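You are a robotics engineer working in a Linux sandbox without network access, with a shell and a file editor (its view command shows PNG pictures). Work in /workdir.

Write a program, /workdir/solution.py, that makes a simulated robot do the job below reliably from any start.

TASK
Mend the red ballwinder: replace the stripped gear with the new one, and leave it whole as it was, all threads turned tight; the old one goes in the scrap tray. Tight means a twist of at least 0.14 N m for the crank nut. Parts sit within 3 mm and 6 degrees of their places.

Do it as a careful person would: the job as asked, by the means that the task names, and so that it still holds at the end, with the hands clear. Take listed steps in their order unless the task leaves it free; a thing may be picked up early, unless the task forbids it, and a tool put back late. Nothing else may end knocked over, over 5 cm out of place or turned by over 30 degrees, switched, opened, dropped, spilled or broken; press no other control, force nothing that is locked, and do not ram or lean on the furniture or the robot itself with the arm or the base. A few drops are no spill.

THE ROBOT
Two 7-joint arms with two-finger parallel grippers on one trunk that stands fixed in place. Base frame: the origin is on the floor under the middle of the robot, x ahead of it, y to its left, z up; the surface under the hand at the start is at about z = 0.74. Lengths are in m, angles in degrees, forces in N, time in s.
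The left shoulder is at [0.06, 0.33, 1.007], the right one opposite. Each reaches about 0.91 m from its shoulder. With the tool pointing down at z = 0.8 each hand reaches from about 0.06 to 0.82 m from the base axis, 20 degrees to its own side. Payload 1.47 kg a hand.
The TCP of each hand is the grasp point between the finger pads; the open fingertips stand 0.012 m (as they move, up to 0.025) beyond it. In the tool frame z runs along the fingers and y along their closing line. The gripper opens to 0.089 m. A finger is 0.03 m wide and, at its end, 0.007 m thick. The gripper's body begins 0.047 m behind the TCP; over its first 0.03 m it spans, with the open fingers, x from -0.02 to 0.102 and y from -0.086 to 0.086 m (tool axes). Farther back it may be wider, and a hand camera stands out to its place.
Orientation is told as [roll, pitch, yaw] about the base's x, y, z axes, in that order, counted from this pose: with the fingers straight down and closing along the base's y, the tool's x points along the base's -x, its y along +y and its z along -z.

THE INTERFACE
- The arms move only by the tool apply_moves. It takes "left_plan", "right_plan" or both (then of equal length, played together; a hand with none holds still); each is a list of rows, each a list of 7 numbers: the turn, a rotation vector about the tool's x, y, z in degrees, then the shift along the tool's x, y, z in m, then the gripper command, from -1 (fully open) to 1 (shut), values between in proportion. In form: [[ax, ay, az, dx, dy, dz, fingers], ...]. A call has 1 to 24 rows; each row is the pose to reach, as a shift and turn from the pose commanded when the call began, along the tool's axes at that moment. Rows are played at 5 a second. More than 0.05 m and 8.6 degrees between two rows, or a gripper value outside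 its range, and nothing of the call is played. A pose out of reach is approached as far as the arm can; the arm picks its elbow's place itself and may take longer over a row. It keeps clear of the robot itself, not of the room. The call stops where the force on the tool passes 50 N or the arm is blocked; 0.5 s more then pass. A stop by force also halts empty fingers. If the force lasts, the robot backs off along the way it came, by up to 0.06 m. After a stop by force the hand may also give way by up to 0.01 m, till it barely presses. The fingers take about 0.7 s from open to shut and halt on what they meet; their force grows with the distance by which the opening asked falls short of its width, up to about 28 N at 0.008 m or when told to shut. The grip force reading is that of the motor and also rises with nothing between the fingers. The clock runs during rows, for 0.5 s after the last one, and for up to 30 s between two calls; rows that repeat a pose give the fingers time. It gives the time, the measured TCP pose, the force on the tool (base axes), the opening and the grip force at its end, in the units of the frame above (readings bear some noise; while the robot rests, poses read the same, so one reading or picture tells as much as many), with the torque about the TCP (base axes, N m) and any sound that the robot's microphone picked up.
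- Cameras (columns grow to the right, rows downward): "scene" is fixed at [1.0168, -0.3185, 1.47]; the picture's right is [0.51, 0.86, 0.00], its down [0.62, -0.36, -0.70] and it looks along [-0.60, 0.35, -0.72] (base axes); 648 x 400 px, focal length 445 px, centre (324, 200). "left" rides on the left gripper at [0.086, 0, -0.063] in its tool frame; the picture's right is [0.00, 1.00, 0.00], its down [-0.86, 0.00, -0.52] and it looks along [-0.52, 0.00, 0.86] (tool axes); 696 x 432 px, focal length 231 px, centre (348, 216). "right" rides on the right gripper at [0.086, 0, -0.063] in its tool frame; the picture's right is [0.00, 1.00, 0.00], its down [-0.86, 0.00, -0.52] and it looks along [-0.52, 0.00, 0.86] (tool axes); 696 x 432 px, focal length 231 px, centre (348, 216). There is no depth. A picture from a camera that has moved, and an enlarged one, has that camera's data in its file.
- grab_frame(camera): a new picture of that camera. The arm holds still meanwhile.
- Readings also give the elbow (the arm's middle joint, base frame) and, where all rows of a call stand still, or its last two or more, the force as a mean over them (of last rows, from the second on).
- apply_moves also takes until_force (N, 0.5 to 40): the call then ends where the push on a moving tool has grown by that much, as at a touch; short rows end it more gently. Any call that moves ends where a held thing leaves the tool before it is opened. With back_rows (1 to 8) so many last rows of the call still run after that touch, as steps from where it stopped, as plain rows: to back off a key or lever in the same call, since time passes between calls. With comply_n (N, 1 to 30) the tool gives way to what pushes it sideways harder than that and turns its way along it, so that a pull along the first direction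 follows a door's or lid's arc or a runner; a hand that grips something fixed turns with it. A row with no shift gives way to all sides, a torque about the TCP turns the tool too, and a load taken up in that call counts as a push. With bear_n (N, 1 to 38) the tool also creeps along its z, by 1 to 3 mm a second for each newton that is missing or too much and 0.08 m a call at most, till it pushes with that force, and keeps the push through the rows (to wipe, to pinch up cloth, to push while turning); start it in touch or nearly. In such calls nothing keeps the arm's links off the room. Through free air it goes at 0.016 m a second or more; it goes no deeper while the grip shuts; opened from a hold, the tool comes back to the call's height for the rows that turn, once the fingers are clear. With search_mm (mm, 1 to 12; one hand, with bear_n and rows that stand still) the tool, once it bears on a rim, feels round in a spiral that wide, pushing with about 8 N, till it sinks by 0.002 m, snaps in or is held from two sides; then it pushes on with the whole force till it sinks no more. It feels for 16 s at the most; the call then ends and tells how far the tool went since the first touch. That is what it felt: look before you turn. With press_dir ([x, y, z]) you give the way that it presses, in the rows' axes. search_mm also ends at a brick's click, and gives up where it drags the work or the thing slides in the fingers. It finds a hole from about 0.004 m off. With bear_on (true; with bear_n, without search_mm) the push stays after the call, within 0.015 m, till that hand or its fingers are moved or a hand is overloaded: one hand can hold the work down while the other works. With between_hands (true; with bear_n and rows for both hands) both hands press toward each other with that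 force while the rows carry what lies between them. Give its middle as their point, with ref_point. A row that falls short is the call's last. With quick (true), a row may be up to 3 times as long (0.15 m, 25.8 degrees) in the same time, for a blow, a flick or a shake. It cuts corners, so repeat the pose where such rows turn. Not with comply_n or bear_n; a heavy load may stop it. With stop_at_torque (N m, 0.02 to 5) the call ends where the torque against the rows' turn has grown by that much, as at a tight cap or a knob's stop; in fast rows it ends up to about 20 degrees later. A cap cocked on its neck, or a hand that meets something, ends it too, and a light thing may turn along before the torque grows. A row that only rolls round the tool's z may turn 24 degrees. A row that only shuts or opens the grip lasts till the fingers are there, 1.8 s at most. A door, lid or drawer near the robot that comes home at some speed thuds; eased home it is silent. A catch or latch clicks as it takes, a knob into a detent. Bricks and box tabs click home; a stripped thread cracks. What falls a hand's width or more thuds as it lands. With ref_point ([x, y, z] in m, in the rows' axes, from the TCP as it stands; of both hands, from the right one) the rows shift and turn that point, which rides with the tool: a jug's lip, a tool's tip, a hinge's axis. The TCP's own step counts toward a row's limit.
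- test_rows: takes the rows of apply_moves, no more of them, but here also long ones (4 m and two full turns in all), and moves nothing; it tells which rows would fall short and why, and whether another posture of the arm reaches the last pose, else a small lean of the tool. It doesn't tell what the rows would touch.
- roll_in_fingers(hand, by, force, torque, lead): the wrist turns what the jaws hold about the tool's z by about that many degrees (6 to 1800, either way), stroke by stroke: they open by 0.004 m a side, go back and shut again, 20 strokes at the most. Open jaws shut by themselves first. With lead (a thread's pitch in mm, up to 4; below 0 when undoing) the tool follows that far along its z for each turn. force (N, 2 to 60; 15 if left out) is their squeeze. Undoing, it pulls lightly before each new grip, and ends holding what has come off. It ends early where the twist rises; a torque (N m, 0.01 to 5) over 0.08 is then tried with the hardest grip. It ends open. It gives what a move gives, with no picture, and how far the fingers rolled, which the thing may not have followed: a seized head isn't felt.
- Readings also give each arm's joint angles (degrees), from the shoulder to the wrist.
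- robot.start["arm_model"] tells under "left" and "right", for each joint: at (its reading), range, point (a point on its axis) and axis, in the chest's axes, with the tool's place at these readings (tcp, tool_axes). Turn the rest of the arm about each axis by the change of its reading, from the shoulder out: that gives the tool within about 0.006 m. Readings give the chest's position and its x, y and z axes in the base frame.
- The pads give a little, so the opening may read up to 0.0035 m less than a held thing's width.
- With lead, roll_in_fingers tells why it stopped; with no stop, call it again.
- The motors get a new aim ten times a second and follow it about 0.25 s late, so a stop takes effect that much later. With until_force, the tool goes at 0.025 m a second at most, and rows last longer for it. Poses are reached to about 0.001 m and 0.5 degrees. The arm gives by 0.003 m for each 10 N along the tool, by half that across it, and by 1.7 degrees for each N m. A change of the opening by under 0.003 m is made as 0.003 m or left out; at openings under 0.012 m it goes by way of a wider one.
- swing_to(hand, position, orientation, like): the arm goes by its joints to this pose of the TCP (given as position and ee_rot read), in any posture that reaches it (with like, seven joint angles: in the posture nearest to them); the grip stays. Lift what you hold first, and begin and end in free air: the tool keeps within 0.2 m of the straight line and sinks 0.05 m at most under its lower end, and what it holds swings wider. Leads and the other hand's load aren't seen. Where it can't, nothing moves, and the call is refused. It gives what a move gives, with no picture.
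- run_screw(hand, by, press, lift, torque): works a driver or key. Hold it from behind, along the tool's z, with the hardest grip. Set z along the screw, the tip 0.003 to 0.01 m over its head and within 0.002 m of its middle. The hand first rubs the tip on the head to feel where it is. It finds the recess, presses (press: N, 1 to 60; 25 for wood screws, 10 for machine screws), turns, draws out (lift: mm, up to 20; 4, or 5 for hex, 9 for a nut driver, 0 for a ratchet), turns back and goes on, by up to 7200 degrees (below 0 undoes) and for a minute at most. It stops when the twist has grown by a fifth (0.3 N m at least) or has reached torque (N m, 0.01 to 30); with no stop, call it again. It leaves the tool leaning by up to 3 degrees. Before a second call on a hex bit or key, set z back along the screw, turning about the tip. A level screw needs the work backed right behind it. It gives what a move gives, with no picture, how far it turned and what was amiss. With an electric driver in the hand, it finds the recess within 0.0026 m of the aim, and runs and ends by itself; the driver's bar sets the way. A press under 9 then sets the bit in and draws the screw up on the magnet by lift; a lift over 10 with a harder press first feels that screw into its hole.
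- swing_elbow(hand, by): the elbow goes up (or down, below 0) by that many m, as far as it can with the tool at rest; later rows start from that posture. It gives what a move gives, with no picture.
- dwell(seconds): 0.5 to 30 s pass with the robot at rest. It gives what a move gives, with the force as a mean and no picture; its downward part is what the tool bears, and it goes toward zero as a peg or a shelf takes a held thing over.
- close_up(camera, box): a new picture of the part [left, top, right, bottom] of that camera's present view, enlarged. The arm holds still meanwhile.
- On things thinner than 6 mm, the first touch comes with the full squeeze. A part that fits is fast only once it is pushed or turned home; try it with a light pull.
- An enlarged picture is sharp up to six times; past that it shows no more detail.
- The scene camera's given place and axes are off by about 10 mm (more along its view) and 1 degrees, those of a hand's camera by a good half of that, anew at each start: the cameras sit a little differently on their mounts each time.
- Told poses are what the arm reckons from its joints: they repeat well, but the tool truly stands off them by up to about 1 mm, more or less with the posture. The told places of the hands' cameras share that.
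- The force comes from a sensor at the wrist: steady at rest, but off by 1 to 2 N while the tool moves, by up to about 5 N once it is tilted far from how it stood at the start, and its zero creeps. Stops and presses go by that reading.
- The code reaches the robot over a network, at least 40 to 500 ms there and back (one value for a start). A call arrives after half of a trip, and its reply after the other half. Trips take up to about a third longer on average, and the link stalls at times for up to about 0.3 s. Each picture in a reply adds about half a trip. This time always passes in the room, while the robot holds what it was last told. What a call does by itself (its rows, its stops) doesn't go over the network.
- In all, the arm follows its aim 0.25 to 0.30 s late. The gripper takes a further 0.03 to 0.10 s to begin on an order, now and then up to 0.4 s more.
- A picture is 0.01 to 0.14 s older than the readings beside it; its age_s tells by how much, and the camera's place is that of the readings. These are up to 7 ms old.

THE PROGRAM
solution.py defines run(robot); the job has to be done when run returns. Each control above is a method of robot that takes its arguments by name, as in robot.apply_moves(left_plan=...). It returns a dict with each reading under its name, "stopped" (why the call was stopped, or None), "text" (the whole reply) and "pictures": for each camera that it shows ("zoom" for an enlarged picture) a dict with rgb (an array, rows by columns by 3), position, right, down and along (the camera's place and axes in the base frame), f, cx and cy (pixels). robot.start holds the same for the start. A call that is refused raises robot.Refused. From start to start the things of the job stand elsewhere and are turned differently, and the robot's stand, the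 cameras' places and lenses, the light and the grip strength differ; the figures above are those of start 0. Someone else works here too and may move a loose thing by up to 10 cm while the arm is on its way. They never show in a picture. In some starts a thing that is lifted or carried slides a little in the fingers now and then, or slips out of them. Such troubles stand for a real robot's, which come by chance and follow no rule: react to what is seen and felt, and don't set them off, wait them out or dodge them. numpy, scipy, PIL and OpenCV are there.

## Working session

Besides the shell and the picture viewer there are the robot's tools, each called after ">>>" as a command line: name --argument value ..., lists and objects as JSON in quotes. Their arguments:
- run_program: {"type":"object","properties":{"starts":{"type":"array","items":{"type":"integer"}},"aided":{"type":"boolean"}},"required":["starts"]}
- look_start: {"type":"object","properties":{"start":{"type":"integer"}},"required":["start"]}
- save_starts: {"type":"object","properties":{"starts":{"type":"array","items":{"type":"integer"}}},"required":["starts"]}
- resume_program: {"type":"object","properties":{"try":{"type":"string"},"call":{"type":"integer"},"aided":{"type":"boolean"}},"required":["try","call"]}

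Start 0 reads:
time_s: 0.0
left_position: [0.3794, 0.0973, 1.1039]
left_ee_rot: [0.0, 0.0, 0.0]
left_wrist_force: [0.0, 0.0, 0.0]
left_wrist_torque: [0.0, 0.0, 0.0]
left_gripper_width: 0.0888
left_grasp_force: 0.0
left_joint angles: [49.8, -16.0, -11.4, 110.6, -3.2, 85.1, -140.9]
left_elbow: [0.047, 0.3612, 1.3029]
right_position: [0.4538, -0.2325, 1.0367]
right_ee_rot: [0.0, 0.0, 0.0]
right_wrist_force: [0.0, 0.0, 0.0]
right_wrist_torque: [0.0, 0.0, 0.0]
right_gripper_width: 0.0888
right_grasp_force: 0.0
right_joint angles: [90.8, -36.2, -59.6, 118.4, -30.9, 83.0, -139.0]
right_elbow: [0.108, -0.4812, 1.2591]
chest position: [0.0002, -0.0, 1.0069]
chest axes: [[1.0, 0.0003, 0.0], [-0.0003, 1.0, 0.0], [0.0, 0.0, 1.0]]
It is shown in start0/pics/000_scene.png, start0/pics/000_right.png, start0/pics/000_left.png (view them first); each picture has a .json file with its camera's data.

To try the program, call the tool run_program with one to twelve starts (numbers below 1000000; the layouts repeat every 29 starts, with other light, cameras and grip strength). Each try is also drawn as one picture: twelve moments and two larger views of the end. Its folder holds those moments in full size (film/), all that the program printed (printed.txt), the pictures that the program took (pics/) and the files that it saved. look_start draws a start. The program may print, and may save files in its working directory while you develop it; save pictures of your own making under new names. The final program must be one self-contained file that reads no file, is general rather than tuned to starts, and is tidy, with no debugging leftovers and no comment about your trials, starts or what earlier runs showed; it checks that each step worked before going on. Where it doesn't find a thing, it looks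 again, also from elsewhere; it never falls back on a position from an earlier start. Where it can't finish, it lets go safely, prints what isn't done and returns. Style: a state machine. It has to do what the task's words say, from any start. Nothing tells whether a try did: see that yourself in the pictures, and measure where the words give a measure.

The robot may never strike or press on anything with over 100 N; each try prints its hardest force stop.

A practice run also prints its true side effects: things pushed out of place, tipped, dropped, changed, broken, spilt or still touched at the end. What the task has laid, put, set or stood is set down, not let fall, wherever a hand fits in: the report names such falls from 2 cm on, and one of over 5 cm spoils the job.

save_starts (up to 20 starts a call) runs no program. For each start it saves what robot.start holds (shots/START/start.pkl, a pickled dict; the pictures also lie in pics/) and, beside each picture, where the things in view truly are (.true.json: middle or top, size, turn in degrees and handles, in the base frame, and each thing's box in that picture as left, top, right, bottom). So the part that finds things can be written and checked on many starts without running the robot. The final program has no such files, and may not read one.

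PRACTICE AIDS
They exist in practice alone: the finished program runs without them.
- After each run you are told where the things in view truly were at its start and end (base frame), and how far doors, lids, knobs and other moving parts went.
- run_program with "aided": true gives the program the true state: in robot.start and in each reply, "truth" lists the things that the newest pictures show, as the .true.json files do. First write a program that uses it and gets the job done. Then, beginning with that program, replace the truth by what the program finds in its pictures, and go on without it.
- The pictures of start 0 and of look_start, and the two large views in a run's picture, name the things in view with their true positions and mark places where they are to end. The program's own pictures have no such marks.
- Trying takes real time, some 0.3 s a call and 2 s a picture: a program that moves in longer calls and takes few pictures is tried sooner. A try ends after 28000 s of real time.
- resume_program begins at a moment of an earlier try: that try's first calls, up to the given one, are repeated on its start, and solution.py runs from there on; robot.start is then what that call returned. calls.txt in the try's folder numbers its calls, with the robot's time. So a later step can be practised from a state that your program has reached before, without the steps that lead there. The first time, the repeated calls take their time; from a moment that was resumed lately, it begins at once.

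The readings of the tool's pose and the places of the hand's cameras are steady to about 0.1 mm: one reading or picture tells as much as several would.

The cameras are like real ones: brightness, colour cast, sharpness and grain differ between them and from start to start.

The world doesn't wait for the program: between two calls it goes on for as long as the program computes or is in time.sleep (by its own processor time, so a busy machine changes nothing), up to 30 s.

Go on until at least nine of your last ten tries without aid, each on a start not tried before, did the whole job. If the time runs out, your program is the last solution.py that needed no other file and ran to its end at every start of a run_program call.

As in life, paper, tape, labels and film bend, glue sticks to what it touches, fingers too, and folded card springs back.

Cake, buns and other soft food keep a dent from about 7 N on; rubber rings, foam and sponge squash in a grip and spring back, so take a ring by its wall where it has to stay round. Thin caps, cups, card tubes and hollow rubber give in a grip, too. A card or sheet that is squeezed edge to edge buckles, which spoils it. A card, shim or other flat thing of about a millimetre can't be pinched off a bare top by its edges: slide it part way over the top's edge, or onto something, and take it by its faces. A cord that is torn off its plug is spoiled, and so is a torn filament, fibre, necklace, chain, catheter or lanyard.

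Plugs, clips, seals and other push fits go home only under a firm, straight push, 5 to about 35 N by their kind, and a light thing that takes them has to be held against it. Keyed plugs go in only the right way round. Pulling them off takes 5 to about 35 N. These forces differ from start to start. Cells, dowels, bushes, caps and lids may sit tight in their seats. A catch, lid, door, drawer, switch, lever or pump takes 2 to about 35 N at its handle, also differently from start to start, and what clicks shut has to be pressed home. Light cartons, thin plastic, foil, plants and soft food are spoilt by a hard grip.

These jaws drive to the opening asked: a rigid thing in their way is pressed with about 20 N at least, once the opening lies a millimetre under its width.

```bash
cd /workdir; ls -laR . | head -50; cat start0/pics/*.json; nproc; free -g; python3 -c "import numpy, scipy, cv2, PIL; print(numpy.__version__, scipy.__version__, cv2.__version__, PIL.__version__)"; pip list 2>/dev/null | head -80
```

```text
.:
total 16
drwxr-xr-x  4 agent agent 4096 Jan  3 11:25 .
drwxr-xr-x 22 root  root  4096 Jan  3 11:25 ..
drwxr-xr-x  2 agent agent 4096 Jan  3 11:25 pics
drwxr-xr-x  3 agent agent 4096 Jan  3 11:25 start0

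./pics:
total 8
drwxr-xr-x 2 agent agent 4096 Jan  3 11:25 .
drwxr-xr-x 4 agent agent 4096 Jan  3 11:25 ..

./start0:
total 12
drwxr-xr-x 3 agent agent 4096 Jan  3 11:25 .
drwxr-xr-x 4 agent agent 4096 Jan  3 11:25 ..
drwxr-xr-x 2 agent agent 4096 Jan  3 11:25 pics

./start0/pics:
total 1120
drwxr-xr-x 2 agent agent   4096 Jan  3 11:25 .
drwxr-xr-x 3 agent agent   4096 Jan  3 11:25 ..
-rw-r--r-- 1 agent agent    192 Jan  1  1970 000_left.json
-rw-r--r-- 1 agent agent 377866 Jan  1  1970 000_left.png
-rw-r--r-- 1 agent agent    194 Jan  1  1970 000_right.json
-rw-r--r-- 1 agent agent 367390 Jan  1  1970 000_right.png
-rw-r--r-- 1 agent agent    196 Jan  1  1970 000_scene.json
-rw-r--r-- 1 agent agent 376517 Jan  1  1970 000_scene.png
{"position": [0.2934, 0.0966, 1.1671], "right": [-0.0019, 1.0, -0.0008], "down": [0.856, 0.0021, 0.517], "along": [0.517, 0.0003, -0.856], "f": 231.3, "cx": 348.0, "cy": 216.0, "age_s": 0.067}{"position": [0.3685, -0.234, 1.1006], "right": [-0.0024, 1.0, -0.0014], "down": [0.8559, 0.0028, 0.5171], "along": [0.5171, -0.0, -0.8559], "f": 231.3, "cx": 348.0, "cy": 216.0, "age_s": 0.075}{"position": [1.0168, -0.3185, 1.47], "right": [0.5075, 0.8617, 0.0], "down": [0.6183, -0.3641, -0.6965], "along": [-0.6002, 0.3535, -0.7175], "f": 445.0, "cx": 324.0, "cy": 200.0, "age_s": 0.093}2
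               total        used        free      shared  buff/cache   available
Mem:               3           0           3           0           0           3
Swap:              0           0           0
2.3.5 1.16.1 4.12.0 12.3.0
```

View /workdir/start0/pics/000_scene.png

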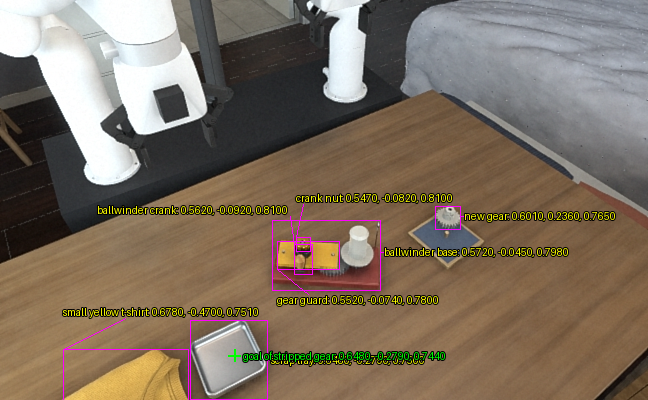

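View /workdir/start0/pics/000_right.png

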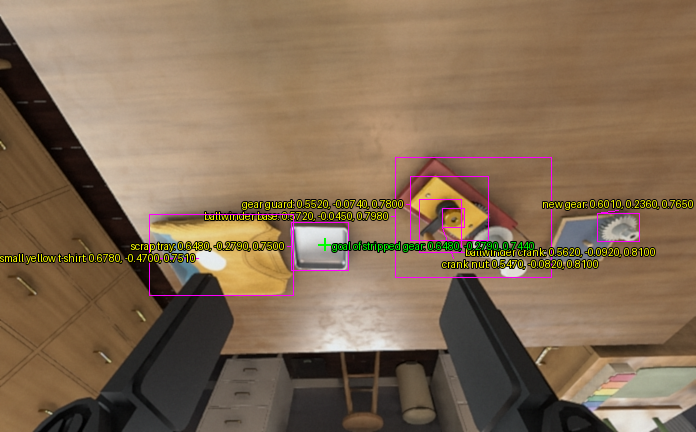

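View /workdir/start0/pics/000_left.png

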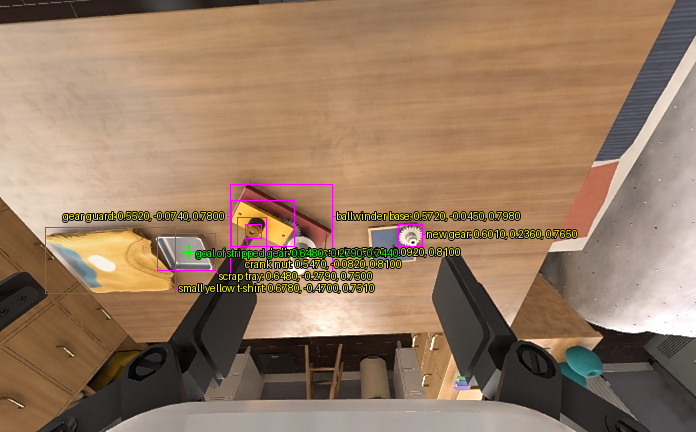

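>>> save_starts --starts '[0,1,2,3,4,5,6,7,8,9,10,11,12,13,14,15,16,17,18,19]'

```text
shots/0: start.pkl, pics/000_scene.true.json, pics/000_right.true.json, pics/000_left.true.json
shots/1: start.pkl, pics/000_scene.true.json, pics/000_right.true.json, pics/000_left.true.json
shots/2: start.pkl, pics/000_scene.true.json, pics/000_right.true.json, pics/000_left.true.json
shots/3: start.pkl, pics/000_scene.true.json, pics/000_right.true.json, pics/000_left.true.json
shots/4: start.pkl, pics/000_scene.true.json, pics/000_right.true.json, pics/000_left.true.json
shots/5: start.pkl, pics/000_scene.true.json, pics/000_right.true.json, pics/000_left.true.json
shots/6: start.pkl, pics/000_scene.true.json, pics/000_right.true.json, pics/000_left.true.json
shots/7: start.pkl, pics/000_scene.true.json, pics/000_right.true.json, pics/000_left.true.json
shots/8: start.pkl, pics/000_scene.true.json, pics/000_right.true.json, pics/000_left.true.json
shots/9: start.pkl, pics/000_scene.true.json, pics/000_right.true.json, pics/000_left.true.json
shots/10: start.pkl, pics/000_scene.true.json, pics/000_right.true.json, pics/000_left.true.json
shots/11: start.pkl, pics/000_scene.true.json, pics/000_right.true.json, pics/000_left.true.json
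shots/12: start.pkl, pics/000_scene.true.json, pics/000_right.true.json, pics/000_left.true.json
shots/13: start.pkl, pics/000_scene.true.json, pics/000_right.true.json, pics/000_left.true.json
shots/14: start.pkl, pics/000_scene.true.json, pics/000_right.true.json, pics/000_left.true.json
shots/15: start.pkl, pics/000_scene.true.json, pics/000_right.true.json, pics/000_left.true.json
shots/16: start.pkl, pics/000_scene.true.json, pics/000_right.true.json, pics/000_left.true.json
shots/17: start.pkl, pics/000_scene.true.json, pics/000_right.true.json, pics/000_left.true.json
shots/18: start.pkl, pics/000_scene.true.json, pics/000_right.true.json, pics/000_left.true.json
shots/19: start.pkl, pics/000_scene.true.json, pics/000_right.true.json, pics/000_left.true.json
```

>>> look_start --start 1

```text
time_s: 0.0
left_position: [0.3609, 0.2896, 1.083]
left_ee_rot: [0.0, 0.0, 0.0]
left_wrist_force: [0.0, 0.0, 0.0]
left_wrist_torque: [0.0, 0.0, 0.0]
left_gripper_width: 0.0888
left_grasp_force: 0.0
left_joint angles: [60.3, -44.5, -33.9, 127.0, -23.0, 92.1, -146.2]
left_elbow: [-0.001, 0.496, 1.247]
right_position: [0.3759, -0.1085, 1.0764]
right_ee_rot: [0.0, 0.1, 0.0]
right_wrist_force: [0.0, 0.0, 0.0]
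right_wrist_torque: [0.0, 0.0, 0.0]
right_gripper_width: 0.0888
right_grasp_force: 0.1
right_joint angles: [50.5, -18.5, -13.0, 117.2, -4.1, 80.9, -141.1]
right_elbow: [0.0411, -0.3721, 1.301]
chest position: [-0.0, -0.0001, 1.0069]
chest axes: [[1.0, 0.0, 0.0], [0.0, 1.0, 0.0], [0.0, 0.0, 1.0]]
pictures: runs/002_start1/pics/000_scene.png, runs/002_start1/pics/000_right.png, runs/002_start1/pics/000_left.png
```

```bash
cd /workdir; ls shots/0 shots/0/pics; cat shots/0/pics/000_scene.true.json; echo; cat shots/0/pics/000_right.true.json; echo; python3 -c "
import pickle
d=pickle.load(open('shots/0/start.pkl','rb'))
for k,v in d.items():
    if k=='pictures':
        for c,p in v.items(): print(c,{a:(b if a!='rgb' else b.shape) for a,b in p.items()})
    else: print(k,repr(v))
"
```

```text
shots/0:
pics
start.pkl

shots/0/pics:
000_left.json
000_left.png
000_left.true.json
000_right.json
000_right.png
000_right.true.json
000_scene.json
000_scene.png
000_scene.true.json
{"time_s": 0.0, "things": [{"name": "ballwinder base", "centre": [0.572, -0.045, 0.798], "size": [0.2, 0.09, 0.116], "yaw": 55.0, "tilt": 0, "foot_top_z": [0.74, 0.856], "box": [272, 220, 380, 290]}, {"name": "new gear", "centre": [0.601, 0.236, 0.765], "size": [0.049, 0.049, 0.032], "yaw": -50.0, "tilt": 0, "foot_top_z": [0.749, 0.781], "box": [435, 206, 460, 229]}, {"name": "gear guard", "centre": [0.552, -0.074, 0.78], "size": [0.111, 0.054, 0.008], "yaw": 55.0, "tilt": 0, "foot_top_z": [0.776, 0.784], "box": [277, 241, 339, 269]}, {"name": "ballwinder crank", "centre": [0.562, -0.092, 0.81], "size": [0.032, 0.07, 0.049], "yaw": 55.0, "tilt": 2, "foot_top_z": [0.785, 0.836], "box": [294, 244, 312, 274]}, {"name": "crank nut", "centre": [0.547, -0.082, 0.81], "size": [0.026, 0.026, 0.015], "yaw": 55.0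, "tilt": 0, "foot_top_z": [0.803, 0.818], "box": [296, 237, 310, 251]}, {"name": "scrap tray", "top": [0.648, -0.279, 0.744], "size": [0.094, 0.094], "yaw": 88.0}, {"name": "scrap tray", "centre": [0.648, -0.279, 0.75], "size": [0.1, 0.1, 0.02], "yaw": 88.0, "tilt": 0, "foot_top_z": [0.74, 0.76], "box": [190, 320, 267, 399]}, {"name": "small yellow t-shirt", "centre": [0.678, -0.47, 0.751], "corners": [[0.771, -0.362, 0.742], [0.579, -0.375, 0.76], [0.595, -0.571, 0.758], [0.772, -0.565, 0.756]], "top_z": 0.774, "own_corners": [[0.644, -0.363, 0.754], [0.72, -0.359, 0.748], [0.743, -0.436, 0.749], [0.611, -0.444, 0.751]], "lies_open": 0.27, "neck": [0.667, -0.359, 0.75], "box": [63, 349, 188, 400]}]}
{"time_s": 0.0, "things": [{"name": "ballwinder base", "centre": [0.572, -0.045, 0.798], "size": [0.2, 0.09, 0.116], "yaw": 55.0, "tilt": 0, "foot_top_z": [0.74, 0.856], "box": [395, 157, 551, 277]}, {"name": "new gear", "centre": [0.601, 0.236, 0.765], "size": [0.049, 0.049, 0.032], "yaw": -50.0, "tilt": 0, "foot_top_z": [0.749, 0.781], "box": [597, 213, 639, 241]}, {"name": "gear guard", "centre": [0.552, -0.074, 0.78], "size": [0.111, 0.054, 0.008], "yaw": 55.0, "tilt": 0, "foot_top_z": [0.776, 0.784], "box": [410, 176, 488, 240]}, {"name": "ballwinder crank", "centre": [0.562, -0.092, 0.81], "size": [0.032, 0.07, 0.049], "yaw": 55.0, "tilt": 2, "foot_top_z": [0.785, 0.836], "box": [419, 199, 461, 252]}, {"name": "crank nut", "centre": [0.547, -0.082, 0.81], "size": [0.026, 0.026, 0.015], "yaw": 55.0, "tilt": 0, "foot_top_z": [0.803, 0.818], "box": [442, 208, 464, 227]}, {"name": "scrap tray", "top": [0.648, -0.279, 0.744], "size": [0.094, 0.094], "yaw": 88.0}, {"name": "scrap tray", "centre": [0.648, -0.279, 0.75], "size": [0.1, 0.1, 0.02], "yaw": 88.0, "tilt": 0, "foot_top_z":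 [0.74, 0.76], "box": [291, 222, 348, 270]}, {"name": "small yellow t-shirt", "centre": [0.678, -0.47, 0.751], "corners": [[0.771, -0.362, 0.742], [0.579, -0.375, 0.76], [0.595, -0.571, 0.758], [0.772, -0.565, 0.756]], "top_z": 0.774, "own_corners": [[0.644, -0.363, 0.754], [0.72, -0.359, 0.748], [0.743, -0.436, 0.749], [0.611, -0.444, 0.751]], "lies_open": 0.27, "neck": [0.667, -0.359, 0.75], "box": [149, 214, 293, 295]}]}
stopped None
text 'time_s: 0.0\nleft_position: [0.3794, 0.0973, 1.1039]\nleft_ee_rot: [0.0, 0.0, 0.0]\nleft_wrist_force: [0.0, 0.0, 0.0]\nleft_wrist_torque: [0.0, 0.0, 0.0]\nleft_gripper_width: 0.0888\nleft_grasp_force: 0.0\nleft_joint angles: [49.8, -16.0, -11.4, 110.6, -3.2, 85.1, -140.9]\nleft_elbow: [0.047, 0.3612, 1.3029]\nright_position: [0.4538, -0.2325, 1.0367]\nright_ee_rot: [0.0, 0.0, 0.0]\nright_wrist_force: [0.0, 0.0, 0.0]\nright_wrist_torque: [0.0, 0.0, 0.0]\nright_gripper_width: 0.0888\nright_grasp_force: 0.0\nright_joint angles: [90.8, -36.2, -59.6, 118.4, -30.9, 83.0, -139.0]\nright_elbow: [0.108, -0.4812, 1.2591]\nchest position: [0.0002, -0.0, 1.0069]\nchest axes: [[1.0, 0.0003, 0.0], [-0.0003, 1.0, 0.0], [0.0, 0.0, 1.0]]'
time_s 0.0
left_position [0.3794, 0.0973, 1.1039]
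left_ee_rot [0.0, 0.0, 0.0]
left_wrist_force [0.0, 0.0, 0.0]
left_wrist_torque [0.0, 0.0, 0.0]
left_gripper_width 0.0888
left_grasp_force 0.0
left_joint angles [49.8, -16.0, -11.4, 110.6, -3.2, 85.1, -140.9]
left_elbow [0.047, 0.3612, 1.3029]
right_position [0.4538, -0.2325, 1.0367]
right_ee_rot [0.0, 0.0, 0.0]
right_wrist_force [0.0, 0.0, 0.0]
right_wrist_torque [0.0, 0.0, 0.0]
right_gripper_width 0.0888
right_grasp_force 0.0
right_joint angles [90.8, -36.2, -59.6, 118.4, -30.9, 83.0, -139.0]
right_elbow [0.108, -0.4812, 1.2591]
chest position [0.0002, -0.0, 1.0069]
chest axes [[1.0, 0.0003, 0.0], [-0.0003, 1.0, 0.0], [0.0, 0.0, 1.0]]
scene {'position': array([ 1.0168, -0.3185,  1.47  ]), 'right': array([0.5075, 0.8617, 0.    ]), 'down': array([ 0.6183, -0.3641, -0.6965]), 'along': array([-0.6002,  0.3535, -0.7175]), 'f': 445.0, 'cx': 324.0, 'cy': 200.0, 'age_s': 0.093, 'rgb': (400, 648, 3)}
right {'position': array([ 0.3685, -0.234 ,  1.1006]), 'right': array([-0.0024,  1.    , -0.0014]), 'down': array([0.8559, 0.0028, 0.5171]), 'along': array([ 0.5171, -0.    , -0.8559]), 'f': 231.3, 'cx': 348.0, 'cy': 216.0, 'age_s': 0.075, 'rgb': (432, 696, 3)}
left {'position': array([0.2934, 0.0966, 1.1671]), 'right': array([-1.9e-03,  1.0e+00, -8.0e-04]), 'down': array([0.856 , 0.0021, 0.517 ]), 'along': array([ 5.17e-01,  3.00e-04, -8.56e-01]), 'f': 231.3, 'cx': 348.0, 'cy': 216.0, 'age_s': 0.067, 'rgb': (432, 696, 3)}
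arm_model {'left': {'at': [49.78, -16.04, -11.44, 110.65, -3.16, 85.09, -140.93], 'range': [[-175.0, 175.0], [-116.0, 118.0], [-175.0, 175.0], [-3.0, 181.0], [-175.0, 175.0], [-95.0, 178.0], [-175.0, 175.0]], 'point': [[0.06, 0.33, 0.0], [0.06, 0.33, 0.0], [0.0077, 0.3918, 0.2816], [0.0476, 0.3608, 0.2958], [0.3205, 0.145, 0.3437], [0.3205, 0.145, 0.3437], [0.3795, 0.0971, 0.2467]], 'axis': [[0.0, 0.0, -1.0], [0.7636, 0.6457, 0.0], [0.1785, -0.211, -0.9611], [0.6253, 0.7785, -0.0548], [-0.7738, 0.6276, 0.0854], [0.6299, 0.7767, 0.0001], [-0.0002, 0.0, 1.0]], 'slides': [False, False, False, False, False, False, False], 'tcp': [0.3795, 0.0971, 0.0969], 'tool_axes': [[-1.0, -0.0005, -0.0002], [-0.0005, 1.0, 0.0], [0.0002, 0.0, -1.0]]}, 'right': {'at': [90.84, -36.17, -59.63, 118.44, -30.9, 83.0, -139.03], 'range': [[-175.0, 175.0], [-116.0, 118.0], [-175.0, 175.0], [-3.0, 181.0], [-175.0, 175.0], [-95.0, 178.0], [-175.0, 175.0]], 'point': [[0.06, -0.33, 0.0], [0.06, -0.33, 0.0], [0.0625, -0.5029, 0.2365], [0.1075, -0.4808, 0.2522], [0.3963, -0.2825, 0.2764], [0.3963, -0.2825, 0.2764], [0.4537, -0.2327, 0.1794]], 'axis': [[0.0, 0.0, 1.0], [-0.9999, -0.0147, 0.0], [0.0087, -0.5902, 0.8072], [-0.5158, 0.6889, 0.5092], [0.7491, 0.6511, -0.1221], [-0.6561, 0.7547, -0.0005], [0.0001, -0.0005, -1.0]], 'slides': [False, False, False, False, False, False, False], 'tcp': [0.4537, -0.2328, 0.0296], 'tool_axes': [[-1.0, -0.0005, -0.0001], [-0.0005, 1.0, -0.0005], [0.0001, -0.0005, -1.0]]}}
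```

>>> save_starts --starts '[20,21,22,23,24,25,26,27,28]'

```text
shots/20: start.pkl, pics/000_scene.true.json, pics/000_right.true.json, pics/000_left.true.json
shots/21: start.pkl, pics/000_scene.true.json, pics/000_right.true.json, pics/000_left.true.json
shots/22: start.pkl, pics/000_scene.true.json, pics/000_right.true.json, pics/000_left.true.json
shots/23: start.pkl, pics/000_scene.true.json, pics/000_right.true.json, pics/000_left.true.json
shots/24: start.pkl, pics/000_scene.true.json, pics/000_right.true.json, pics/000_left.true.json
shots/25: start.pkl, pics/000_scene.true.json, pics/000_right.true.json, pics/000_left.true.json
shots/26: start.pkl, pics/000_scene.true.json, pics/000_right.true.json, pics/000_left.true.json
shots/27: start.pkl, pics/000_scene.true.json, pics/000_right.true.json, pics/000_left.true.json
shots/28: start.pkl, pics/000_scene.true.json, pics/000_right.true.json, pics/000_left.true.json
```

View /workdir/runs/002_start1/pics/000_scene.png

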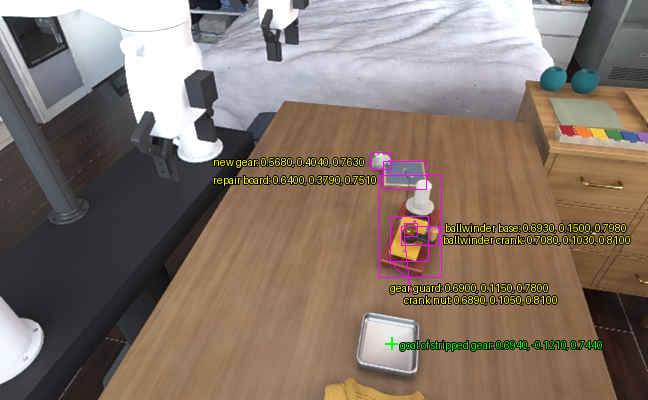

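```bash
cd /workdir; cat > tab.py <<'E'
import json,pickle,glob
for s in range(29):
    T={}
    for c in ['scene','left','right']:
        for t in json.load(open(f'shots/{s}/pics/000_{c}.true.json'))['things']:
            if 'centre' in t: T[t['name']]=t
    d=pickle.load(open(f'shots/{s}/start.pkl','rb'))
    print(s,'cam',d['pictures']['scene']['position'],d['pictures']['scene']['f'],d['pictures']['left']['f'],'L',d['left_position'],'R',d['right_position'],d['chest position'])
    for n,t in T.items():
        print('    ',n,t['centre'],t.get('size'),t.get('yaw'),t.get('tilt'),t.get('foot_top_z'))
E
python3 tab.py
```

```text
0 cam [ 1.0168 -0.3185  1.47  ] 445.0 231.3 L [0.3794, 0.0973, 1.1039] R [0.4538, -0.2325, 1.0367] [0.0002, -0.0, 1.0069]
     ballwinder base [0.572, -0.045, 0.798] [0.2, 0.09, 0.116] 55.0 0 [0.74, 0.856]
     new gear [0.601, 0.236, 0.765] [0.049, 0.049, 0.032] -50.0 0 [0.749, 0.781]
     gear guard [0.552, -0.074, 0.78] [0.111, 0.054, 0.008] 55.0 0 [0.776, 0.784]
     ballwinder crank [0.562, -0.092, 0.81] [0.032, 0.07, 0.049] 55.0 2 [0.785, 0.836]
     crank nut [0.547, -0.082, 0.81] [0.026, 0.026, 0.015] 55.0 0 [0.803, 0.818]
     scrap tray [0.648, -0.279, 0.75] [0.1, 0.1, 0.02] 88.0 0 [0.74, 0.76]
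     small yellow t-shirt [0.678, -0.47, 0.751] None None None None
1 cam [ 0.7022 -0.5071  1.3931] 413.5 231.3 L [0.3609, 0.2896, 1.083] R [0.3759, -0.1085, 1.0764] [-0.0, -0.0001, 1.0069]
     ballwinder base [0.693, 0.15, 0.798] [0.2, 0.09, 0.116] 85.0 0 [0.74, 0.856]
     new gear [0.568, 0.404, 0.763] [0.049, 0.049, 0.032] -89.0 18 [0.738, 0.787]
     gear guard [0.69, 0.115, 0.78] [0.111, 0.054, 0.008] 85.0 0 [0.776, 0.784]
     ballwinder crank [0.708, 0.103, 0.81] [0.032, 0.07, 0.049] 85.0 2 [0.785, 0.836]
     crank nut [0.689, 0.105, 0.81] [0.026, 0.026, 0.015] 85.0 0 [0.803, 0.818]
     stripped gear [0.689, 0.105, 0.779] [0.049, 0.049, 0.032] 85.0 0 [0.763, 0.795]
     repair board [0.64, 0.379, 0.751] [0.11, 0.11, 0.023] 103.0 0 [0.74, 0.763]
2 cam [ 1.2101 -0.1487  1.8394] 549.5 231.3 L [0.3666, 0.1378, 1.1088] R [0.3993, -0.2339, 1.1022] [0.0001, -0.0001, 1.007]
     ballwinder base [0.609, -0.048, 0.798] [0.2, 0.09, 0.116] 66.0 0 [0.74, 0.856]
     new gear [0.638, 0.236, 0.765] [0.049, 0.049, 0.032] 111.0 0 [0.749, 0.781]
     gear guard [0.595, -0.08, 0.78] [0.111, 0.054, 0.008] 66.0 0 [0.776, 0.784]
     ballwinder crank [0.608, -0.097, 0.81] [0.032, 0.07, 0.049] 66.0 2 [0.785, 0.836]
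     crank nut [0.591, -0.089, 0.81] [0.026, 0.026, 0.015] 66.0 0 [0.803, 0.818]
     stripped gear [0.591, -0.089, 0.779] [0.049, 0.049, 0.032] 66.0 0 [0.763, 0.795]
     scrap tray [0.633, -0.278, 0.75] [0.1, 0.1, 0.02] 99.0 0 [0.74, 0.76]
3 cam [0.9669 0.5472 1.3294] 430.1 231.3 L [0.3618, 0.1505, 1.1118] R [0.3716, -0.1228, 1.0819] [0.0, 0.0001, 1.0071]
     ballwinder base [0.579, 0.035, 0.798] [0.2, 0.09, 0.116] -77.0 0 [0.74, 0.856]
     new gear [0.666, -0.309, 0.762] [0.049, 0.049, 0.032] -147.0 16 [0.738, 0.786]
     gear guard [0.571, 0.069, 0.78] [0.111, 0.054, 0.008] -77.0 0 [0.776, 0.784]
     ballwinder crank [0.55, 0.074, 0.81] [0.032, 0.07, 0.049] -77.0 2 [0.785, 0.836]
     crank nut [0.569, 0.079, 0.81] [0.026, 0.026, 0.015] -77.0 0 [0.803, 0.818]
     stripped gear [0.569, 0.079, 0.779] [0.049, 0.049, 0.032] -77.0 0 [0.763, 0.795]
4 cam [ 1.0342 -0.4541  1.3214] 509.4 231.3 L [0.4286, 0.1746, 1.0531] R [0.3729, -0.1185, 1.1069] [-0.0, -0.0001, 1.007]
     ballwinder base [0.695, 0.025, 0.798] [0.2, 0.09, 0.116] 59.0 0 [0.74, 0.856]
     new gear [0.662, 0.261, 0.765] [0.049, 0.049, 0.032] -125.0 0 [0.749, 0.781]
     gear guard [0.676, -0.005, 0.78] [0.111, 0.054, 0.008] 59.0 0 [0.776, 0.784]
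     ballwinder crank [0.687, -0.023, 0.81] [0.032, 0.07, 0.049] 59.0 2 [0.785, 0.836]
     crank nut [0.671, -0.013, 0.81] [0.026, 0.026, 0.015] 59.0 0 [0.803, 0.818]
     stripped gear [0.671, -0.013, 0.779] [0.049, 0.049, 0.032] 59.0 0 [0.763, 0.795]
     repair board [0.637, 0.23, 0.751] [0.11, 0.11, 0.023] 94.0 0 [0.74, 0.763]
5 cam [0.924  0.4938 1.4181] 448.2 231.3 L [0.3568, 0.162, 1.1037] R [0.4179, -0.1985, 1.0485] [-0.0, 0.0001, 1.0071]
     ballwinder base [0.643, 0.015, 0.798] [0.2, 0.09, 0.116] 103.0 0 [0.74, 0.856]
     new gear [0.679, 0.217, 0.765] [0.049, 0.049, 0.032] 33.0 0 [0.749, 0.781]
     gear guard [0.651, -0.019, 0.78] [0.111, 0.054, 0.008] 103.0 0 [0.776, 0.784]
     ballwinder crank [0.672, -0.024, 0.81] [0.032, 0.07, 0.049] 103.0 2 [0.785, 0.836]
     crank nut [0.653, -0.029, 0.81] [0.026, 0.026, 0.015] 103.0 0 [0.803, 0.818]
     stripped gear [0.653, -0.028, 0.779] [0.049, 0.049, 0.032] 103.0 0 [0.763, 0.795]
6 cam [0.8386 0.9691 1.702 ] 549.5 231.3 L [0.3327, 0.2054, 1.1421] R [0.3782, -0.1014, 1.0968] [-0.0, 0.0001, 1.007]
     ballwinder base [0.701, 0.112, 0.798] [0.2, 0.09, 0.116] 113.0 0 [0.74, 0.856]
     new gear [0.588, 0.429, 0.765] [0.049, 0.049, 0.032] -179.0 0 [0.749, 0.781]
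     gear guard [0.715, 0.08, 0.78] [0.111, 0.054, 0.008] 113.0 0 [0.776, 0.784]
     ballwinder crank [0.737, 0.078, 0.81] [0.032, 0.07, 0.049] 113.0 2 [0.785, 0.836]
     crank nut [0.719, 0.071, 0.81] [0.026, 0.026, 0.015] 113.0 0 [0.803, 0.818]
     stripped gear [0.719, 0.071, 0.779] [0.049, 0.049, 0.032] 113.0 0 [0.763, 0.795]
7 cam [ 1.1463 -0.1899  1.4428] 471.4 231.3 L [0.4235, 0.187, 1.0357] R [0.3972, -0.237, 1.0622] [-0.0002, 0.0, 1.007]
     ballwinder base [0.577, -0.03, 0.798] [0.2, 0.09, 0.116] 61.0 0 [0.74, 0.856]
     new gear [0.715, 0.259, 0.765] [0.049, 0.049, 0.032] 66.0 0 [0.749, 0.781]
     gear guard [0.56, -0.061, 0.78] [0.111, 0.054, 0.008] 61.0 0 [0.776, 0.784]
     ballwinder crank [0.572, -0.078, 0.81] [0.032, 0.07, 0.049] 61.0 2 [0.785, 0.836]
     crank nut [0.555, -0.069, 0.81] [0.026, 0.026, 0.015] 61.0 0 [0.803, 0.818]
     stripped gear [0.555, -0.069, 0.779] [0.049, 0.049, 0.032] 61.0 0 [0.763, 0.795]
     repair board [0.696, 0.208, 0.751] [0.11, 0.11, 0.023] 84.0 0 [0.74, 0.763]
     scrap tray [0.693, -0.257, 0.75] [0.1, 0.1, 0.02] 70.0 0 [0.74, 0.76]
8 cam [ 1.1714 -0.2776  1.441 ] 404.0 231.3 L [0.3819, 0.0887, 1.1276] R [0.4009, -0.2316, 1.0957] [-0.0, 0.0, 1.007]
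     ballwinder base [0.659, -0.051, 0.798] [0.2, 0.09, 0.116] 122.0 0 [0.74, 0.856]
     new gear [0.747, 0.204, 0.764] [0.049, 0.049, 0.032] 157.0 22 [0.737, 0.79]
     gear guard [0.678, -0.081, 0.78] [0.111, 0.054, 0.008] 122.0 0 [0.776, 0.784]
     ballwinder crank [0.699, -0.079, 0.81] [0.032, 0.07, 0.049] 122.0 2 [0.785, 0.836]
     crank nut [0.683, -0.089, 0.81] [0.026, 0.026, 0.015] 122.0 0 [0.803, 0.818]
     stripped gear [0.683, -0.089, 0.779] [0.049, 0.049, 0.032] 122.0 0 [0.763, 0.795]
9 cam [0.6866 0.3952 1.5005] 444.9 231.3 L [0.3799, 0.0926, 1.1195] R [0.4037, -0.2263, 1.0642] [-0.0001, 0.0001, 1.0069]
     ballwinder base [0.622, -0.039, 0.798] [0.2, 0.09, 0.116] 71.0 0 [0.74, 0.856]
     new gear [0.648, 0.124, 0.765] [0.049, 0.049, 0.032] 45.0 0 [0.749, 0.781]
     gear guard [0.611, -0.072, 0.78] [0.111, 0.054, 0.008] 71.0 0 [0.776, 0.784]
     ballwinder crank [0.626, -0.088, 0.81] [0.032, 0.07, 0.049] 71.0 2 [0.785, 0.836]
     crank nut [0.608, -0.081, 0.81] [0.026, 0.026, 0.015] 71.0 0 [0.803, 0.818]
     scrap tray [0.673, -0.28, 0.75] [0.1, 0.1, 0.02] 113.0 0 [0.74, 0.76]
10 cam [1.1054 0.0041 1.5735] 468.4 231.3 L [0.4043, 0.2243, 1.0492] R [0.3682, -0.1323, 1.1194] [-0.0001, 0.0, 1.0069]
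     ballwinder base [0.699, 0.037, 0.798] [0.2, 0.09, 0.116] 36.0 0 [0.74, 0.856]
     new gear [0.777, 0.277, 0.765] [0.049, 0.049, 0.032] 82.0 0 [0.749, 0.781]
     gear guard [0.67, 0.016, 0.78] [0.111, 0.054, 0.008] 36.0 0 [0.776, 0.784]
     ballwinder crank [0.674, -0.005, 0.81] [0.032, 0.07, 0.049] 36.0 2 [0.785, 0.836]
     crank nut [0.662, 0.011, 0.81] [0.026, 0.026, 0.015] 36.0 0 [0.803, 0.818]
     stripped gear [0.662, 0.011, 0.779] [0.049, 0.049, 0.032] 36.0 0 [0.763, 0.795]
11 cam [0.7393 0.5079 1.4557] 441.8 231.3 L [0.4168, 0.2007, 1.0429] R [0.4349, -0.2361, 1.0485] [0.0001, 0.0001, 1.0069]
     ballwinder base [0.634, 0.01, 0.798] [0.2, 0.09, 0.116] 101.0 0 [0.74, 0.856]
     new gear [0.636, 0.2, 0.763] [0.049, 0.049, 0.032] -147.0 17 [0.737, 0.788]
     gear guard [0.641, -0.024, 0.78] [0.111, 0.054, 0.008] 101.0 0 [0.776, 0.784]
     ballwinder crank [0.661, -0.03, 0.81] [0.032, 0.07, 0.049] 101.0 2 [0.785, 0.836]
     crank nut [0.643, -0.034, 0.81] [0.026, 0.026, 0.015] 101.0 0 [0.803, 0.818]
     stripped gear [0.643, -0.034, 0.779] [0.049, 0.049, 0.032] 101.0 0 [0.763, 0.795]
     scrap tray [0.704, -0.245, 0.75] [0.1, 0.1, 0.02] 92.0 0 [0.74, 0.76]
     repair board [0.701, 0.199, 0.751] [0.11, 0.11, 0.023] 89.0 0 [0.74, 0.763]
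12 cam [ 0.7087 -0.5425  1.4852] 420.0 231.3 L [0.4064, 0.2217, 1.0422] R [0.4357, -0.1567, 1.0662] [-0.0001, 0.0, 1.0071]
     ballwinder base [0.652, 0.028, 0.798] [0.2, 0.09, 0.116] 110.0 0 [0.74, 0.856]
     new gear [0.592, 0.279, 0.762] [0.049, 0.049, 0.032] -91.0 15 [0.74, 0.784]
     gear guard [0.665, -0.005, 0.78] [0.111, 0.054, 0.008] 110.0 0 [0.776, 0.784]
     ballwinder crank [0.686, -0.007, 0.81] [0.032, 0.07, 0.049] 110.0 2 [0.785, 0.836]
     crank nut [0.668, -0.014, 0.81] [0.026, 0.026, 0.015] 110.0 0 [0.803, 0.818]
     stripped gear [0.668, -0.014, 0.779] [0.049, 0.049, 0.032] 110.0 0 [0.763, 0.795]
     repair board [0.66, 0.251, 0.751] [0.11, 0.11, 0.023] 89.0 0 [0.74, 0.763]
     scrap tray [0.705, -0.229, 0.75] [0.1, 0.1, 0.02] 113.0 0 [0.74, 0.76]
13 cam [ 1.0763 -0.3219  1.444 ] 408.9 231.3 L [0.3479, 0.18, 1.1303] R [0.428, -0.1752, 1.0792] [-0.0, 0.0, 1.007]
     ballwinder base [0.69, 0.076, 0.798] [0.2, 0.09, 0.116] 60.0 0 [0.74, 0.856]
     new gear [0.574, 0.3, 0.765] [0.049, 0.049, 0.032] -118.0 0 [0.749, 0.781]
     gear guard [0.672, 0.045, 0.78] [0.111, 0.054, 0.008] 60.0 0 [0.776, 0.784]
     ballwinder crank [0.684, 0.027, 0.81] [0.032, 0.07, 0.049] 60.0 2 [0.785, 0.836]
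     crank nut [0.667, 0.036, 0.81] [0.026, 0.026, 0.015] 60.0 0 [0.803, 0.818]
     scrap tray [0.72, -0.198, 0.75] [0.1, 0.1, 0.02] 78.0 0 [0.74, 0.76]
14 cam [1.024  0.1073 1.534 ] 461.4 231.3 L [0.3766, 0.2686, 1.1016] R [0.3807, -0.0912, 1.1403] [0.0001, -0.0001, 1.007]
     ballwinder base [0.623, 0.103, 0.798] [0.2, 0.09, 0.116] 83.0 0 [0.74, 0.856]
     new gear [0.578, 0.311, 0.762] [0.049, 0.049, 0.032] -83.0 15 [0.739, 0.784]
     gear guard [0.619, 0.068, 0.78] [0.111, 0.054, 0.008] 83.0 0 [0.776, 0.784]
     ballwinder crank [0.637, 0.056, 0.81] [0.032, 0.07, 0.049] 83.0 2 [0.785, 0.836]
     crank nut [0.618, 0.058, 0.81] [0.026, 0.026, 0.015] 83.0 0 [0.803, 0.818]
     stripped gear [0.618, 0.058, 0.779] [0.049, 0.049, 0.032] 83.0 0 [0.763, 0.795]
15 cam [ 1.1772 -0.0888  1.3994] 477.1 231.3 L [0.4217, 0.19, 1.0546] R [0.3697, -0.1287, 1.115] [-0.0001, 0.0001, 1.007]
     ballwinder base [0.612, 0.003, 0.798] [0.2, 0.09, 0.116] 58.0 0 [0.74, 0.856]
     new gear [0.627, 0.281, 0.765] [0.049, 0.049, 0.032] -145.0 0 [0.749, 0.781]
     gear guard [0.593, -0.027, 0.78] [0.111, 0.054, 0.008] 58.0 0 [0.776, 0.784]
     ballwinder crank [0.604, -0.045, 0.81] [0.032, 0.07, 0.049] 58.0 2 [0.785, 0.836]
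     crank nut [0.588, -0.035, 0.81] [0.026, 0.026, 0.015] 58.0 0 [0.803, 0.818]
     stripped gear [0.588, -0.035, 0.779] [0.049, 0.049, 0.032] 58.0 0 [0.763, 0.795]
     repair board [0.64, 0.247, 0.751] [0.11, 0.11, 0.023] 96.0 0 [0.74, 0.763]
16 cam [ 1.1051 -0.13    1.4926] 402.3 231.3 L [0.3366, 0.1999, 1.1139] R [0.3795, -0.0991, 1.0764] [0.0001, 0.0001, 1.0071]
     ballwinder base [0.654, 0.066, 0.798] [0.2, 0.09, 0.116] -3.0 0 [0.74, 0.856]
     new gear [0.71, 0.211, 0.765] [0.049, 0.049, 0.032] 76.0 0 [0.749, 0.781]
     gear guard [0.619, 0.068, 0.78] [0.111, 0.054, 0.008] -3.0 0 [0.776, 0.784]
     ballwinder crank [0.608, 0.05, 0.81] [0.032, 0.07, 0.049] -3.0 2 [0.785, 0.836]
     crank nut [0.609, 0.069, 0.81] [0.026, 0.026, 0.015] -3.0 0 [0.803, 0.818]
17 cam [1.0509 0.122  1.5933] 438.0 231.3 L [0.3977, 0.2372, 1.0694] R [0.358, -0.1594, 1.1154] [0.0001, 0.0001, 1.007]
     ballwinder base [0.638, 0.027, 0.798] [0.2, 0.09, 0.116] -108.0 0 [0.74, 0.856]
     new gear [0.737, -0.269, 0.765] [0.049, 0.049, 0.032] -159.0 0 [0.749, 0.781]
     gear guard [0.649, 0.061, 0.78] [0.111, 0.054, 0.008] -108.0 0 [0.776, 0.784]
     ballwinder crank [0.634, 0.076, 0.81] [0.032, 0.07, 0.049] -108.0 2 [0.785, 0.836]
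     crank nut [0.652, 0.07, 0.81] [0.026, 0.026, 0.015] -108.0 0 [0.803, 0.818]
     scrap tray [0.689, 0.234, 0.75] [0.1, 0.1, 0.02] -80.0 0 [0.74, 0.76]
     small yellow t-shirt [0.63, 0.44, 0.751] None None None None
18 cam [ 1.0184 -0.0183  1.5333] 486.0 231.3 L [0.4072, 0.2197, 1.0953] R [0.4424, -0.1352, 1.0347] [0.0, 0.0001, 1.0072]
     ballwinder base [0.576, 0.027, 0.798] [0.2, 0.09, 0.116] 75.0 0 [0.74, 0.856]
     new gear [0.613, 0.23, 0.765] [0.049, 0.049, 0.032] -10.0 0 [0.749, 0.781]
     gear guard [0.567, -0.007, 0.78] [0.111, 0.054, 0.008] 75.0 0 [0.776, 0.784]
     ballwinder crank [0.583, -0.022, 0.81] [0.032, 0.07, 0.049] 75.0 2 [0.785, 0.836]
     crank nut [0.565, -0.017, 0.81] [0.026, 0.026, 0.015] 75.0 0 [0.803, 0.818]
     stripped gear [0.565, -0.017, 0.779] [0.049, 0.049, 0.032] 75.0 0 [0.763, 0.795]
     scrap tray [0.691, -0.218, 0.75] [0.1, 0.1, 0.02] 102.0 0 [0.74, 0.76]
     repair board [0.656, 0.235, 0.751] [0.11, 0.11, 0.023] 95.0 0 [0.74, 0.763]
19 cam [0.9933 0.6008 1.717 ] 549.5 231.3 L [0.3778, 0.1032, 1.0687] R [0.439, -0.2309, 1.0966] [-0.0, 0.0, 1.007]
     ballwinder base [0.694, -0.054, 0.798] [0.2, 0.09, 0.116] -8.0 0 [0.74, 0.856]
     new gear [0.687, 0.155, 0.765] [0.049, 0.049, 0.032] 138.0 0 [0.749, 0.781]
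     gear guard [0.659, -0.049, 0.78] [0.111, 0.054, 0.008] -8.0 0 [0.776, 0.784]
     ballwinder crank [0.647, -0.067, 0.81] [0.032, 0.07, 0.049] -8.0 2 [0.785, 0.836]
     crank nut [0.65, -0.048, 0.81] [0.026, 0.026, 0.015] -8.0 0 [0.803, 0.818]
     scrap tray [0.644, -0.279, 0.75] [0.1, 0.1, 0.02] 101.0 0 [0.74, 0.76]
     repair board [0.64, 0.152, 0.751] [0.11, 0.11, 0.023] 73.0 0 [0.74, 0.763]
20 cam [0.9699 0.4555 1.4089] 408.3 231.3 L [0.4156, 0.2039, 1.0354] R [0.3685, -0.1321, 1.0979] [0.0, -0.0001, 1.007]
     ballwinder base [0.525, 0.001, 0.798] [0.2, 0.09, 0.116] 81.0 0 [0.74, 0.856]
     new gear [0.698, 0.235, 0.764] [0.049, 0.049, 0.032] -77.0 21 [0.737, 0.79]
     gear guard [0.519, -0.034, 0.78] [0.111, 0.054, 0.008] 81.0 0 [0.776, 0.784]
     ballwinder crank [0.536, -0.047, 0.81] [0.032, 0.07, 0.049] 81.0 2 [0.785, 0.836]
     crank nut [0.517, -0.044, 0.81] [0.026, 0.026, 0.015] 81.0 0 [0.803, 0.818]
     stripped gear [0.517, -0.044, 0.779] [0.049, 0.049, 0.032] 81.0 0 [0.763, 0.795]
     repair board [0.638, 0.247, 0.751] [0.11, 0.11, 0.023] 81.0 0 [0.74, 0.763]
     scrap tray [0.639, -0.198, 0.75] [0.1, 0.1, 0.02] 82.0 0 [0.74, 0.76]
21 cam [ 0.7438 -0.6131  1.3538] 422.9 231.3 L [0.3669, 0.138, 1.1278] R [0.4355, -0.1557, 1.0462] [-0.0001, -0.0, 1.0071]
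     ballwinder base [0.678, 0.01, 0.798] [0.2, 0.09, 0.116] 63.0 0 [0.74, 0.856]
     new gear [0.648, 0.241, 0.765] [0.049, 0.049, 0.032] -97.0 0 [0.749, 0.781]
     gear guard [0.662, -0.022, 0.78] [0.111, 0.054, 0.008] 63.0 0 [0.776, 0.784]
     ballwinder crank [0.674, -0.039, 0.81] [0.032, 0.07, 0.049] 63.0 2 [0.785, 0.836]
     crank nut [0.657, -0.03, 0.81] [0.026, 0.026, 0.015] 63.0 0 [0.803, 0.818]
     scrap tray [0.611, -0.211, 0.75] [0.1, 0.1, 0.02] 82.0 0 [0.74, 0.76]
22 cam [ 1.0659 -0.4924  1.332 ] 466.0 231.3 L [0.3857, 0.0678, 1.0521] R [0.4056, -0.2224, 1.0699] [-0.0, 0.0, 1.0071]
     ballwinder base [0.603, -0.064, 0.798] [0.2, 0.09, 0.116] 48.0 0 [0.74, 0.856]
     new gear [0.727, 0.128, 0.765] [0.049, 0.049, 0.032] -134.0 0 [0.749, 0.781]
     gear guard [0.58, -0.09, 0.78] [0.111, 0.054, 0.008] 48.0 0 [0.776, 0.784]
     ballwinder crank [0.588, -0.11, 0.81] [0.032, 0.07, 0.049] 48.0 2 [0.785, 0.836]
     crank nut [0.574, -0.097, 0.81] [0.026, 0.026, 0.015] 48.0 0 [0.803, 0.818]
     stripped gear [0.574, -0.097, 0.779] [0.049, 0.049, 0.032] 48.0 0 [0.763, 0.795]
23 cam [1.0538 0.1118 1.5942] 448.3 231.3 L [0.4578, 0.2755, 1.098] R [0.3833, -0.0794, 1.1254] [0.0, -0.0, 1.007]
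     ballwinder base [0.588, 0.096, 0.798] [0.2, 0.09, 0.116] 8.0 0 [0.74, 0.856]
     new gear [0.746, 0.302, 0.765] [0.049, 0.049, 0.032] 155.0 0 [0.749, 0.781]
     gear guard [0.553, 0.091, 0.78] [0.111, 0.054, 0.008] 8.0 0 [0.776, 0.784]
     ballwinder crank [0.546, 0.071, 0.81] [0.032, 0.07, 0.049] 8.0 2 [0.785, 0.836]
     crank nut [0.543, 0.09, 0.81] [0.026, 0.026, 0.015] 8.0 0 [0.803, 0.818]
     repair board [0.7, 0.263, 0.751] [0.11, 0.11, 0.023] 78.0 0 [0.74, 0.763]
24 cam [1.1545 0.2546 1.4322] 432.4 231.3 L [0.3789, 0.0987, 1.1404] R [0.3474, -0.1811, 1.1371] [0.0, 0.0, 1.007]
     ballwinder base [0.661, -0.031, 0.798] [0.2, 0.09, 0.116] 79.0 0 [0.74, 0.856]
     new gear [0.69, 0.292, 0.765] [0.049, 0.049, 0.032] 0.0 0 [0.749, 0.781]
     gear guard [0.655, -0.066, 0.78] [0.111, 0.054, 0.008] 79.0 0 [0.776, 0.784]
     ballwinder crank [0.672, -0.079, 0.81] [0.032, 0.07, 0.049] 79.0 2 [0.785, 0.836]
     crank nut [0.653, -0.076, 0.81] [0.026, 0.026, 0.015] 79.0 0 [0.803, 0.818]
25 cam [ 0.861  -0.3758  1.5768] 430.1 231.3 L [0.3819, 0.0858, 1.1201] R [0.4288, -0.3133, 1.0624] [-0.0001, 0.0001, 1.007]
     ballwinder base [0.548, -0.087, 0.798] [0.2, 0.09, 0.116] 142.0 0 [0.74, 0.856]
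     new gear [0.696, 0.181, 0.763] [0.049, 0.049, 0.032] -94.0 19 [0.739, 0.787]
     gear guard [0.576, -0.108, 0.78] [0.111, 0.054, 0.008] 142.0 0 [0.776, 0.784]
     ballwinder crank [0.595, -0.1, 0.81] [0.032, 0.07, 0.049] 142.0 2 [0.785, 0.836]
     crank nut [0.583, -0.115, 0.81] [0.026, 0.026, 0.015] 142.0 0 [0.803, 0.818]
     stripped gear [0.584, -0.114, 0.779] [0.049, 0.049, 0.032] 142.0 0 [0.763, 0.795]
     scrap tray [0.668, -0.271, 0.75] [0.1, 0.1, 0.02] 101.0 0 [0.74, 0.76]
     small yellow t-shirt [0.643, -0.518, 0.751] None None None None
26 cam [ 0.7783 -0.6045  1.4995] 414.0 231.3 L [0.3846, 0.0708, 1.0823] R [0.3852, -0.2562, 1.0601] [0.0, -0.0001, 1.0068]
     ballwinder base [0.663, -0.095, 0.798] [0.2, 0.09, 0.116] 60.0 0 [0.74, 0.856]
     new gear [0.675, 0.19, 0.765] [0.049, 0.049, 0.032] -148.0 0 [0.749, 0.781]
     gear guard [0.646, -0.126, 0.78] [0.111, 0.054, 0.008] 60.0 0 [0.776, 0.784]
     ballwinder crank [0.658, -0.144, 0.81] [0.032, 0.07, 0.049] 60.0 2 [0.785, 0.836]
     crank nut [0.641, -0.134, 0.81] [0.026, 0.026, 0.015] 60.0 0 [0.803, 0.818]
     stripped gear [0.641, -0.134, 0.779] [0.049, 0.049, 0.032] 60.0 0 [0.763, 0.795]
     scrap tray [0.684, -0.338, 0.75] [0.1, 0.1, 0.02] 107.0 0 [0.74, 0.76]
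27 cam [ 1.005  -0.4932  1.3415] 453.7 231.3 L [0.3582, 0.1589, 1.1079] R [0.3793, -0.0964, 1.0736] [-0.0001, -0.0002, 1.007]
     ballwinder base [0.611, 0.042, 0.798] [0.2, 0.09, 0.116] 24.0 0 [0.74, 0.856]
     new gear [0.767, 0.266, 0.765] [0.049, 0.049, 0.032] -11.0 0 [0.749, 0.781]
     gear guard [0.579, 0.027, 0.78] [0.111, 0.054, 0.008] 24.0 0 [0.776, 0.784]
     ballwinder crank [0.578, 0.006, 0.81] [0.032, 0.07, 0.049] 24.0 2 [0.785, 0.836]
     crank nut [0.57, 0.023, 0.81] [0.026, 0.026, 0.015] 24.0 0 [0.803, 0.818]
     stripped gear [0.57, 0.023, 0.779] [0.049, 0.049, 0.032] 24.0 0 [0.763, 0.795]
28 cam [ 1.0845 -0.1719  1.4572] 479.9 231.3 L [0.4434, 0.1317, 1.0474] R [0.3669, -0.1367, 1.0762] [-0.0001, 0.0002, 1.0072]
     ballwinder base [0.552, -0.042, 0.798] [0.2, 0.09, 0.116] -108.0 0 [0.74, 0.856]
     new gear [0.709, -0.222, 0.765] [0.049, 0.049, 0.032] -75.0 0 [0.749, 0.781]
     gear guard [0.563, -0.008, 0.78] [0.111, 0.054, 0.008] -108.0 0 [0.776, 0.784]
     ballwinder crank [0.548, 0.007, 0.81] [0.032, 0.07, 0.049] -108.0 2 [0.785, 0.836]
     crank nut [0.566, 0.001, 0.81] [0.026, 0.026, 0.015] -108.0 0 [0.803, 0.818]
     stripped gear [0.566, 0.001, 0.779] [0.049, 0.049, 0.032] -108.0 0 [0.763, 0.795]
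     scrap tray [0.6, 0.209, 0.75] [0.1, 0.1, 0.02] -96.0 0 [0.74, 0.76]
     small yellow t-shirt [0.595, 0.41, 0.751] None None None None
```

```bash
cd /workdir; cat > mont.py <<'E'
import pickle,sys,numpy as np,cv2
def mont(ims,cols):
    h=max(i.shape[0] for i in ims);w=max(i.shape[1] for i in ims)
    rows=(len(ims)+cols-1)//cols
    M=np.zeros((rows*h,cols*w,3),np.uint8)
    for k,i in enumerate(ims):
        M[k//cols*h:k//cols*h+i.shape[0],k%cols*w:k%cols*w+i.shape[1]]=i
    return M
if __name__=='__main__':
    for n,rg in enumerate([range(0,9),range(9,18),range(18,29)]):
        ims=[]
        for s in rg:
            d=pickle.load(open(f'shots/{s}/start.pkl','rb'))
            im=d['pictures']['scene']['rgb'][:,:,::-1].copy()
            cv2.putText(im,str(s),(5,25),0,1,(0,255,0),2)
            ims.append(im)
        cv2.imwrite(f'/tmp/sc{n}.png',mont(ims,3))
E
python3 mont.py
```

```text
(no output)
```

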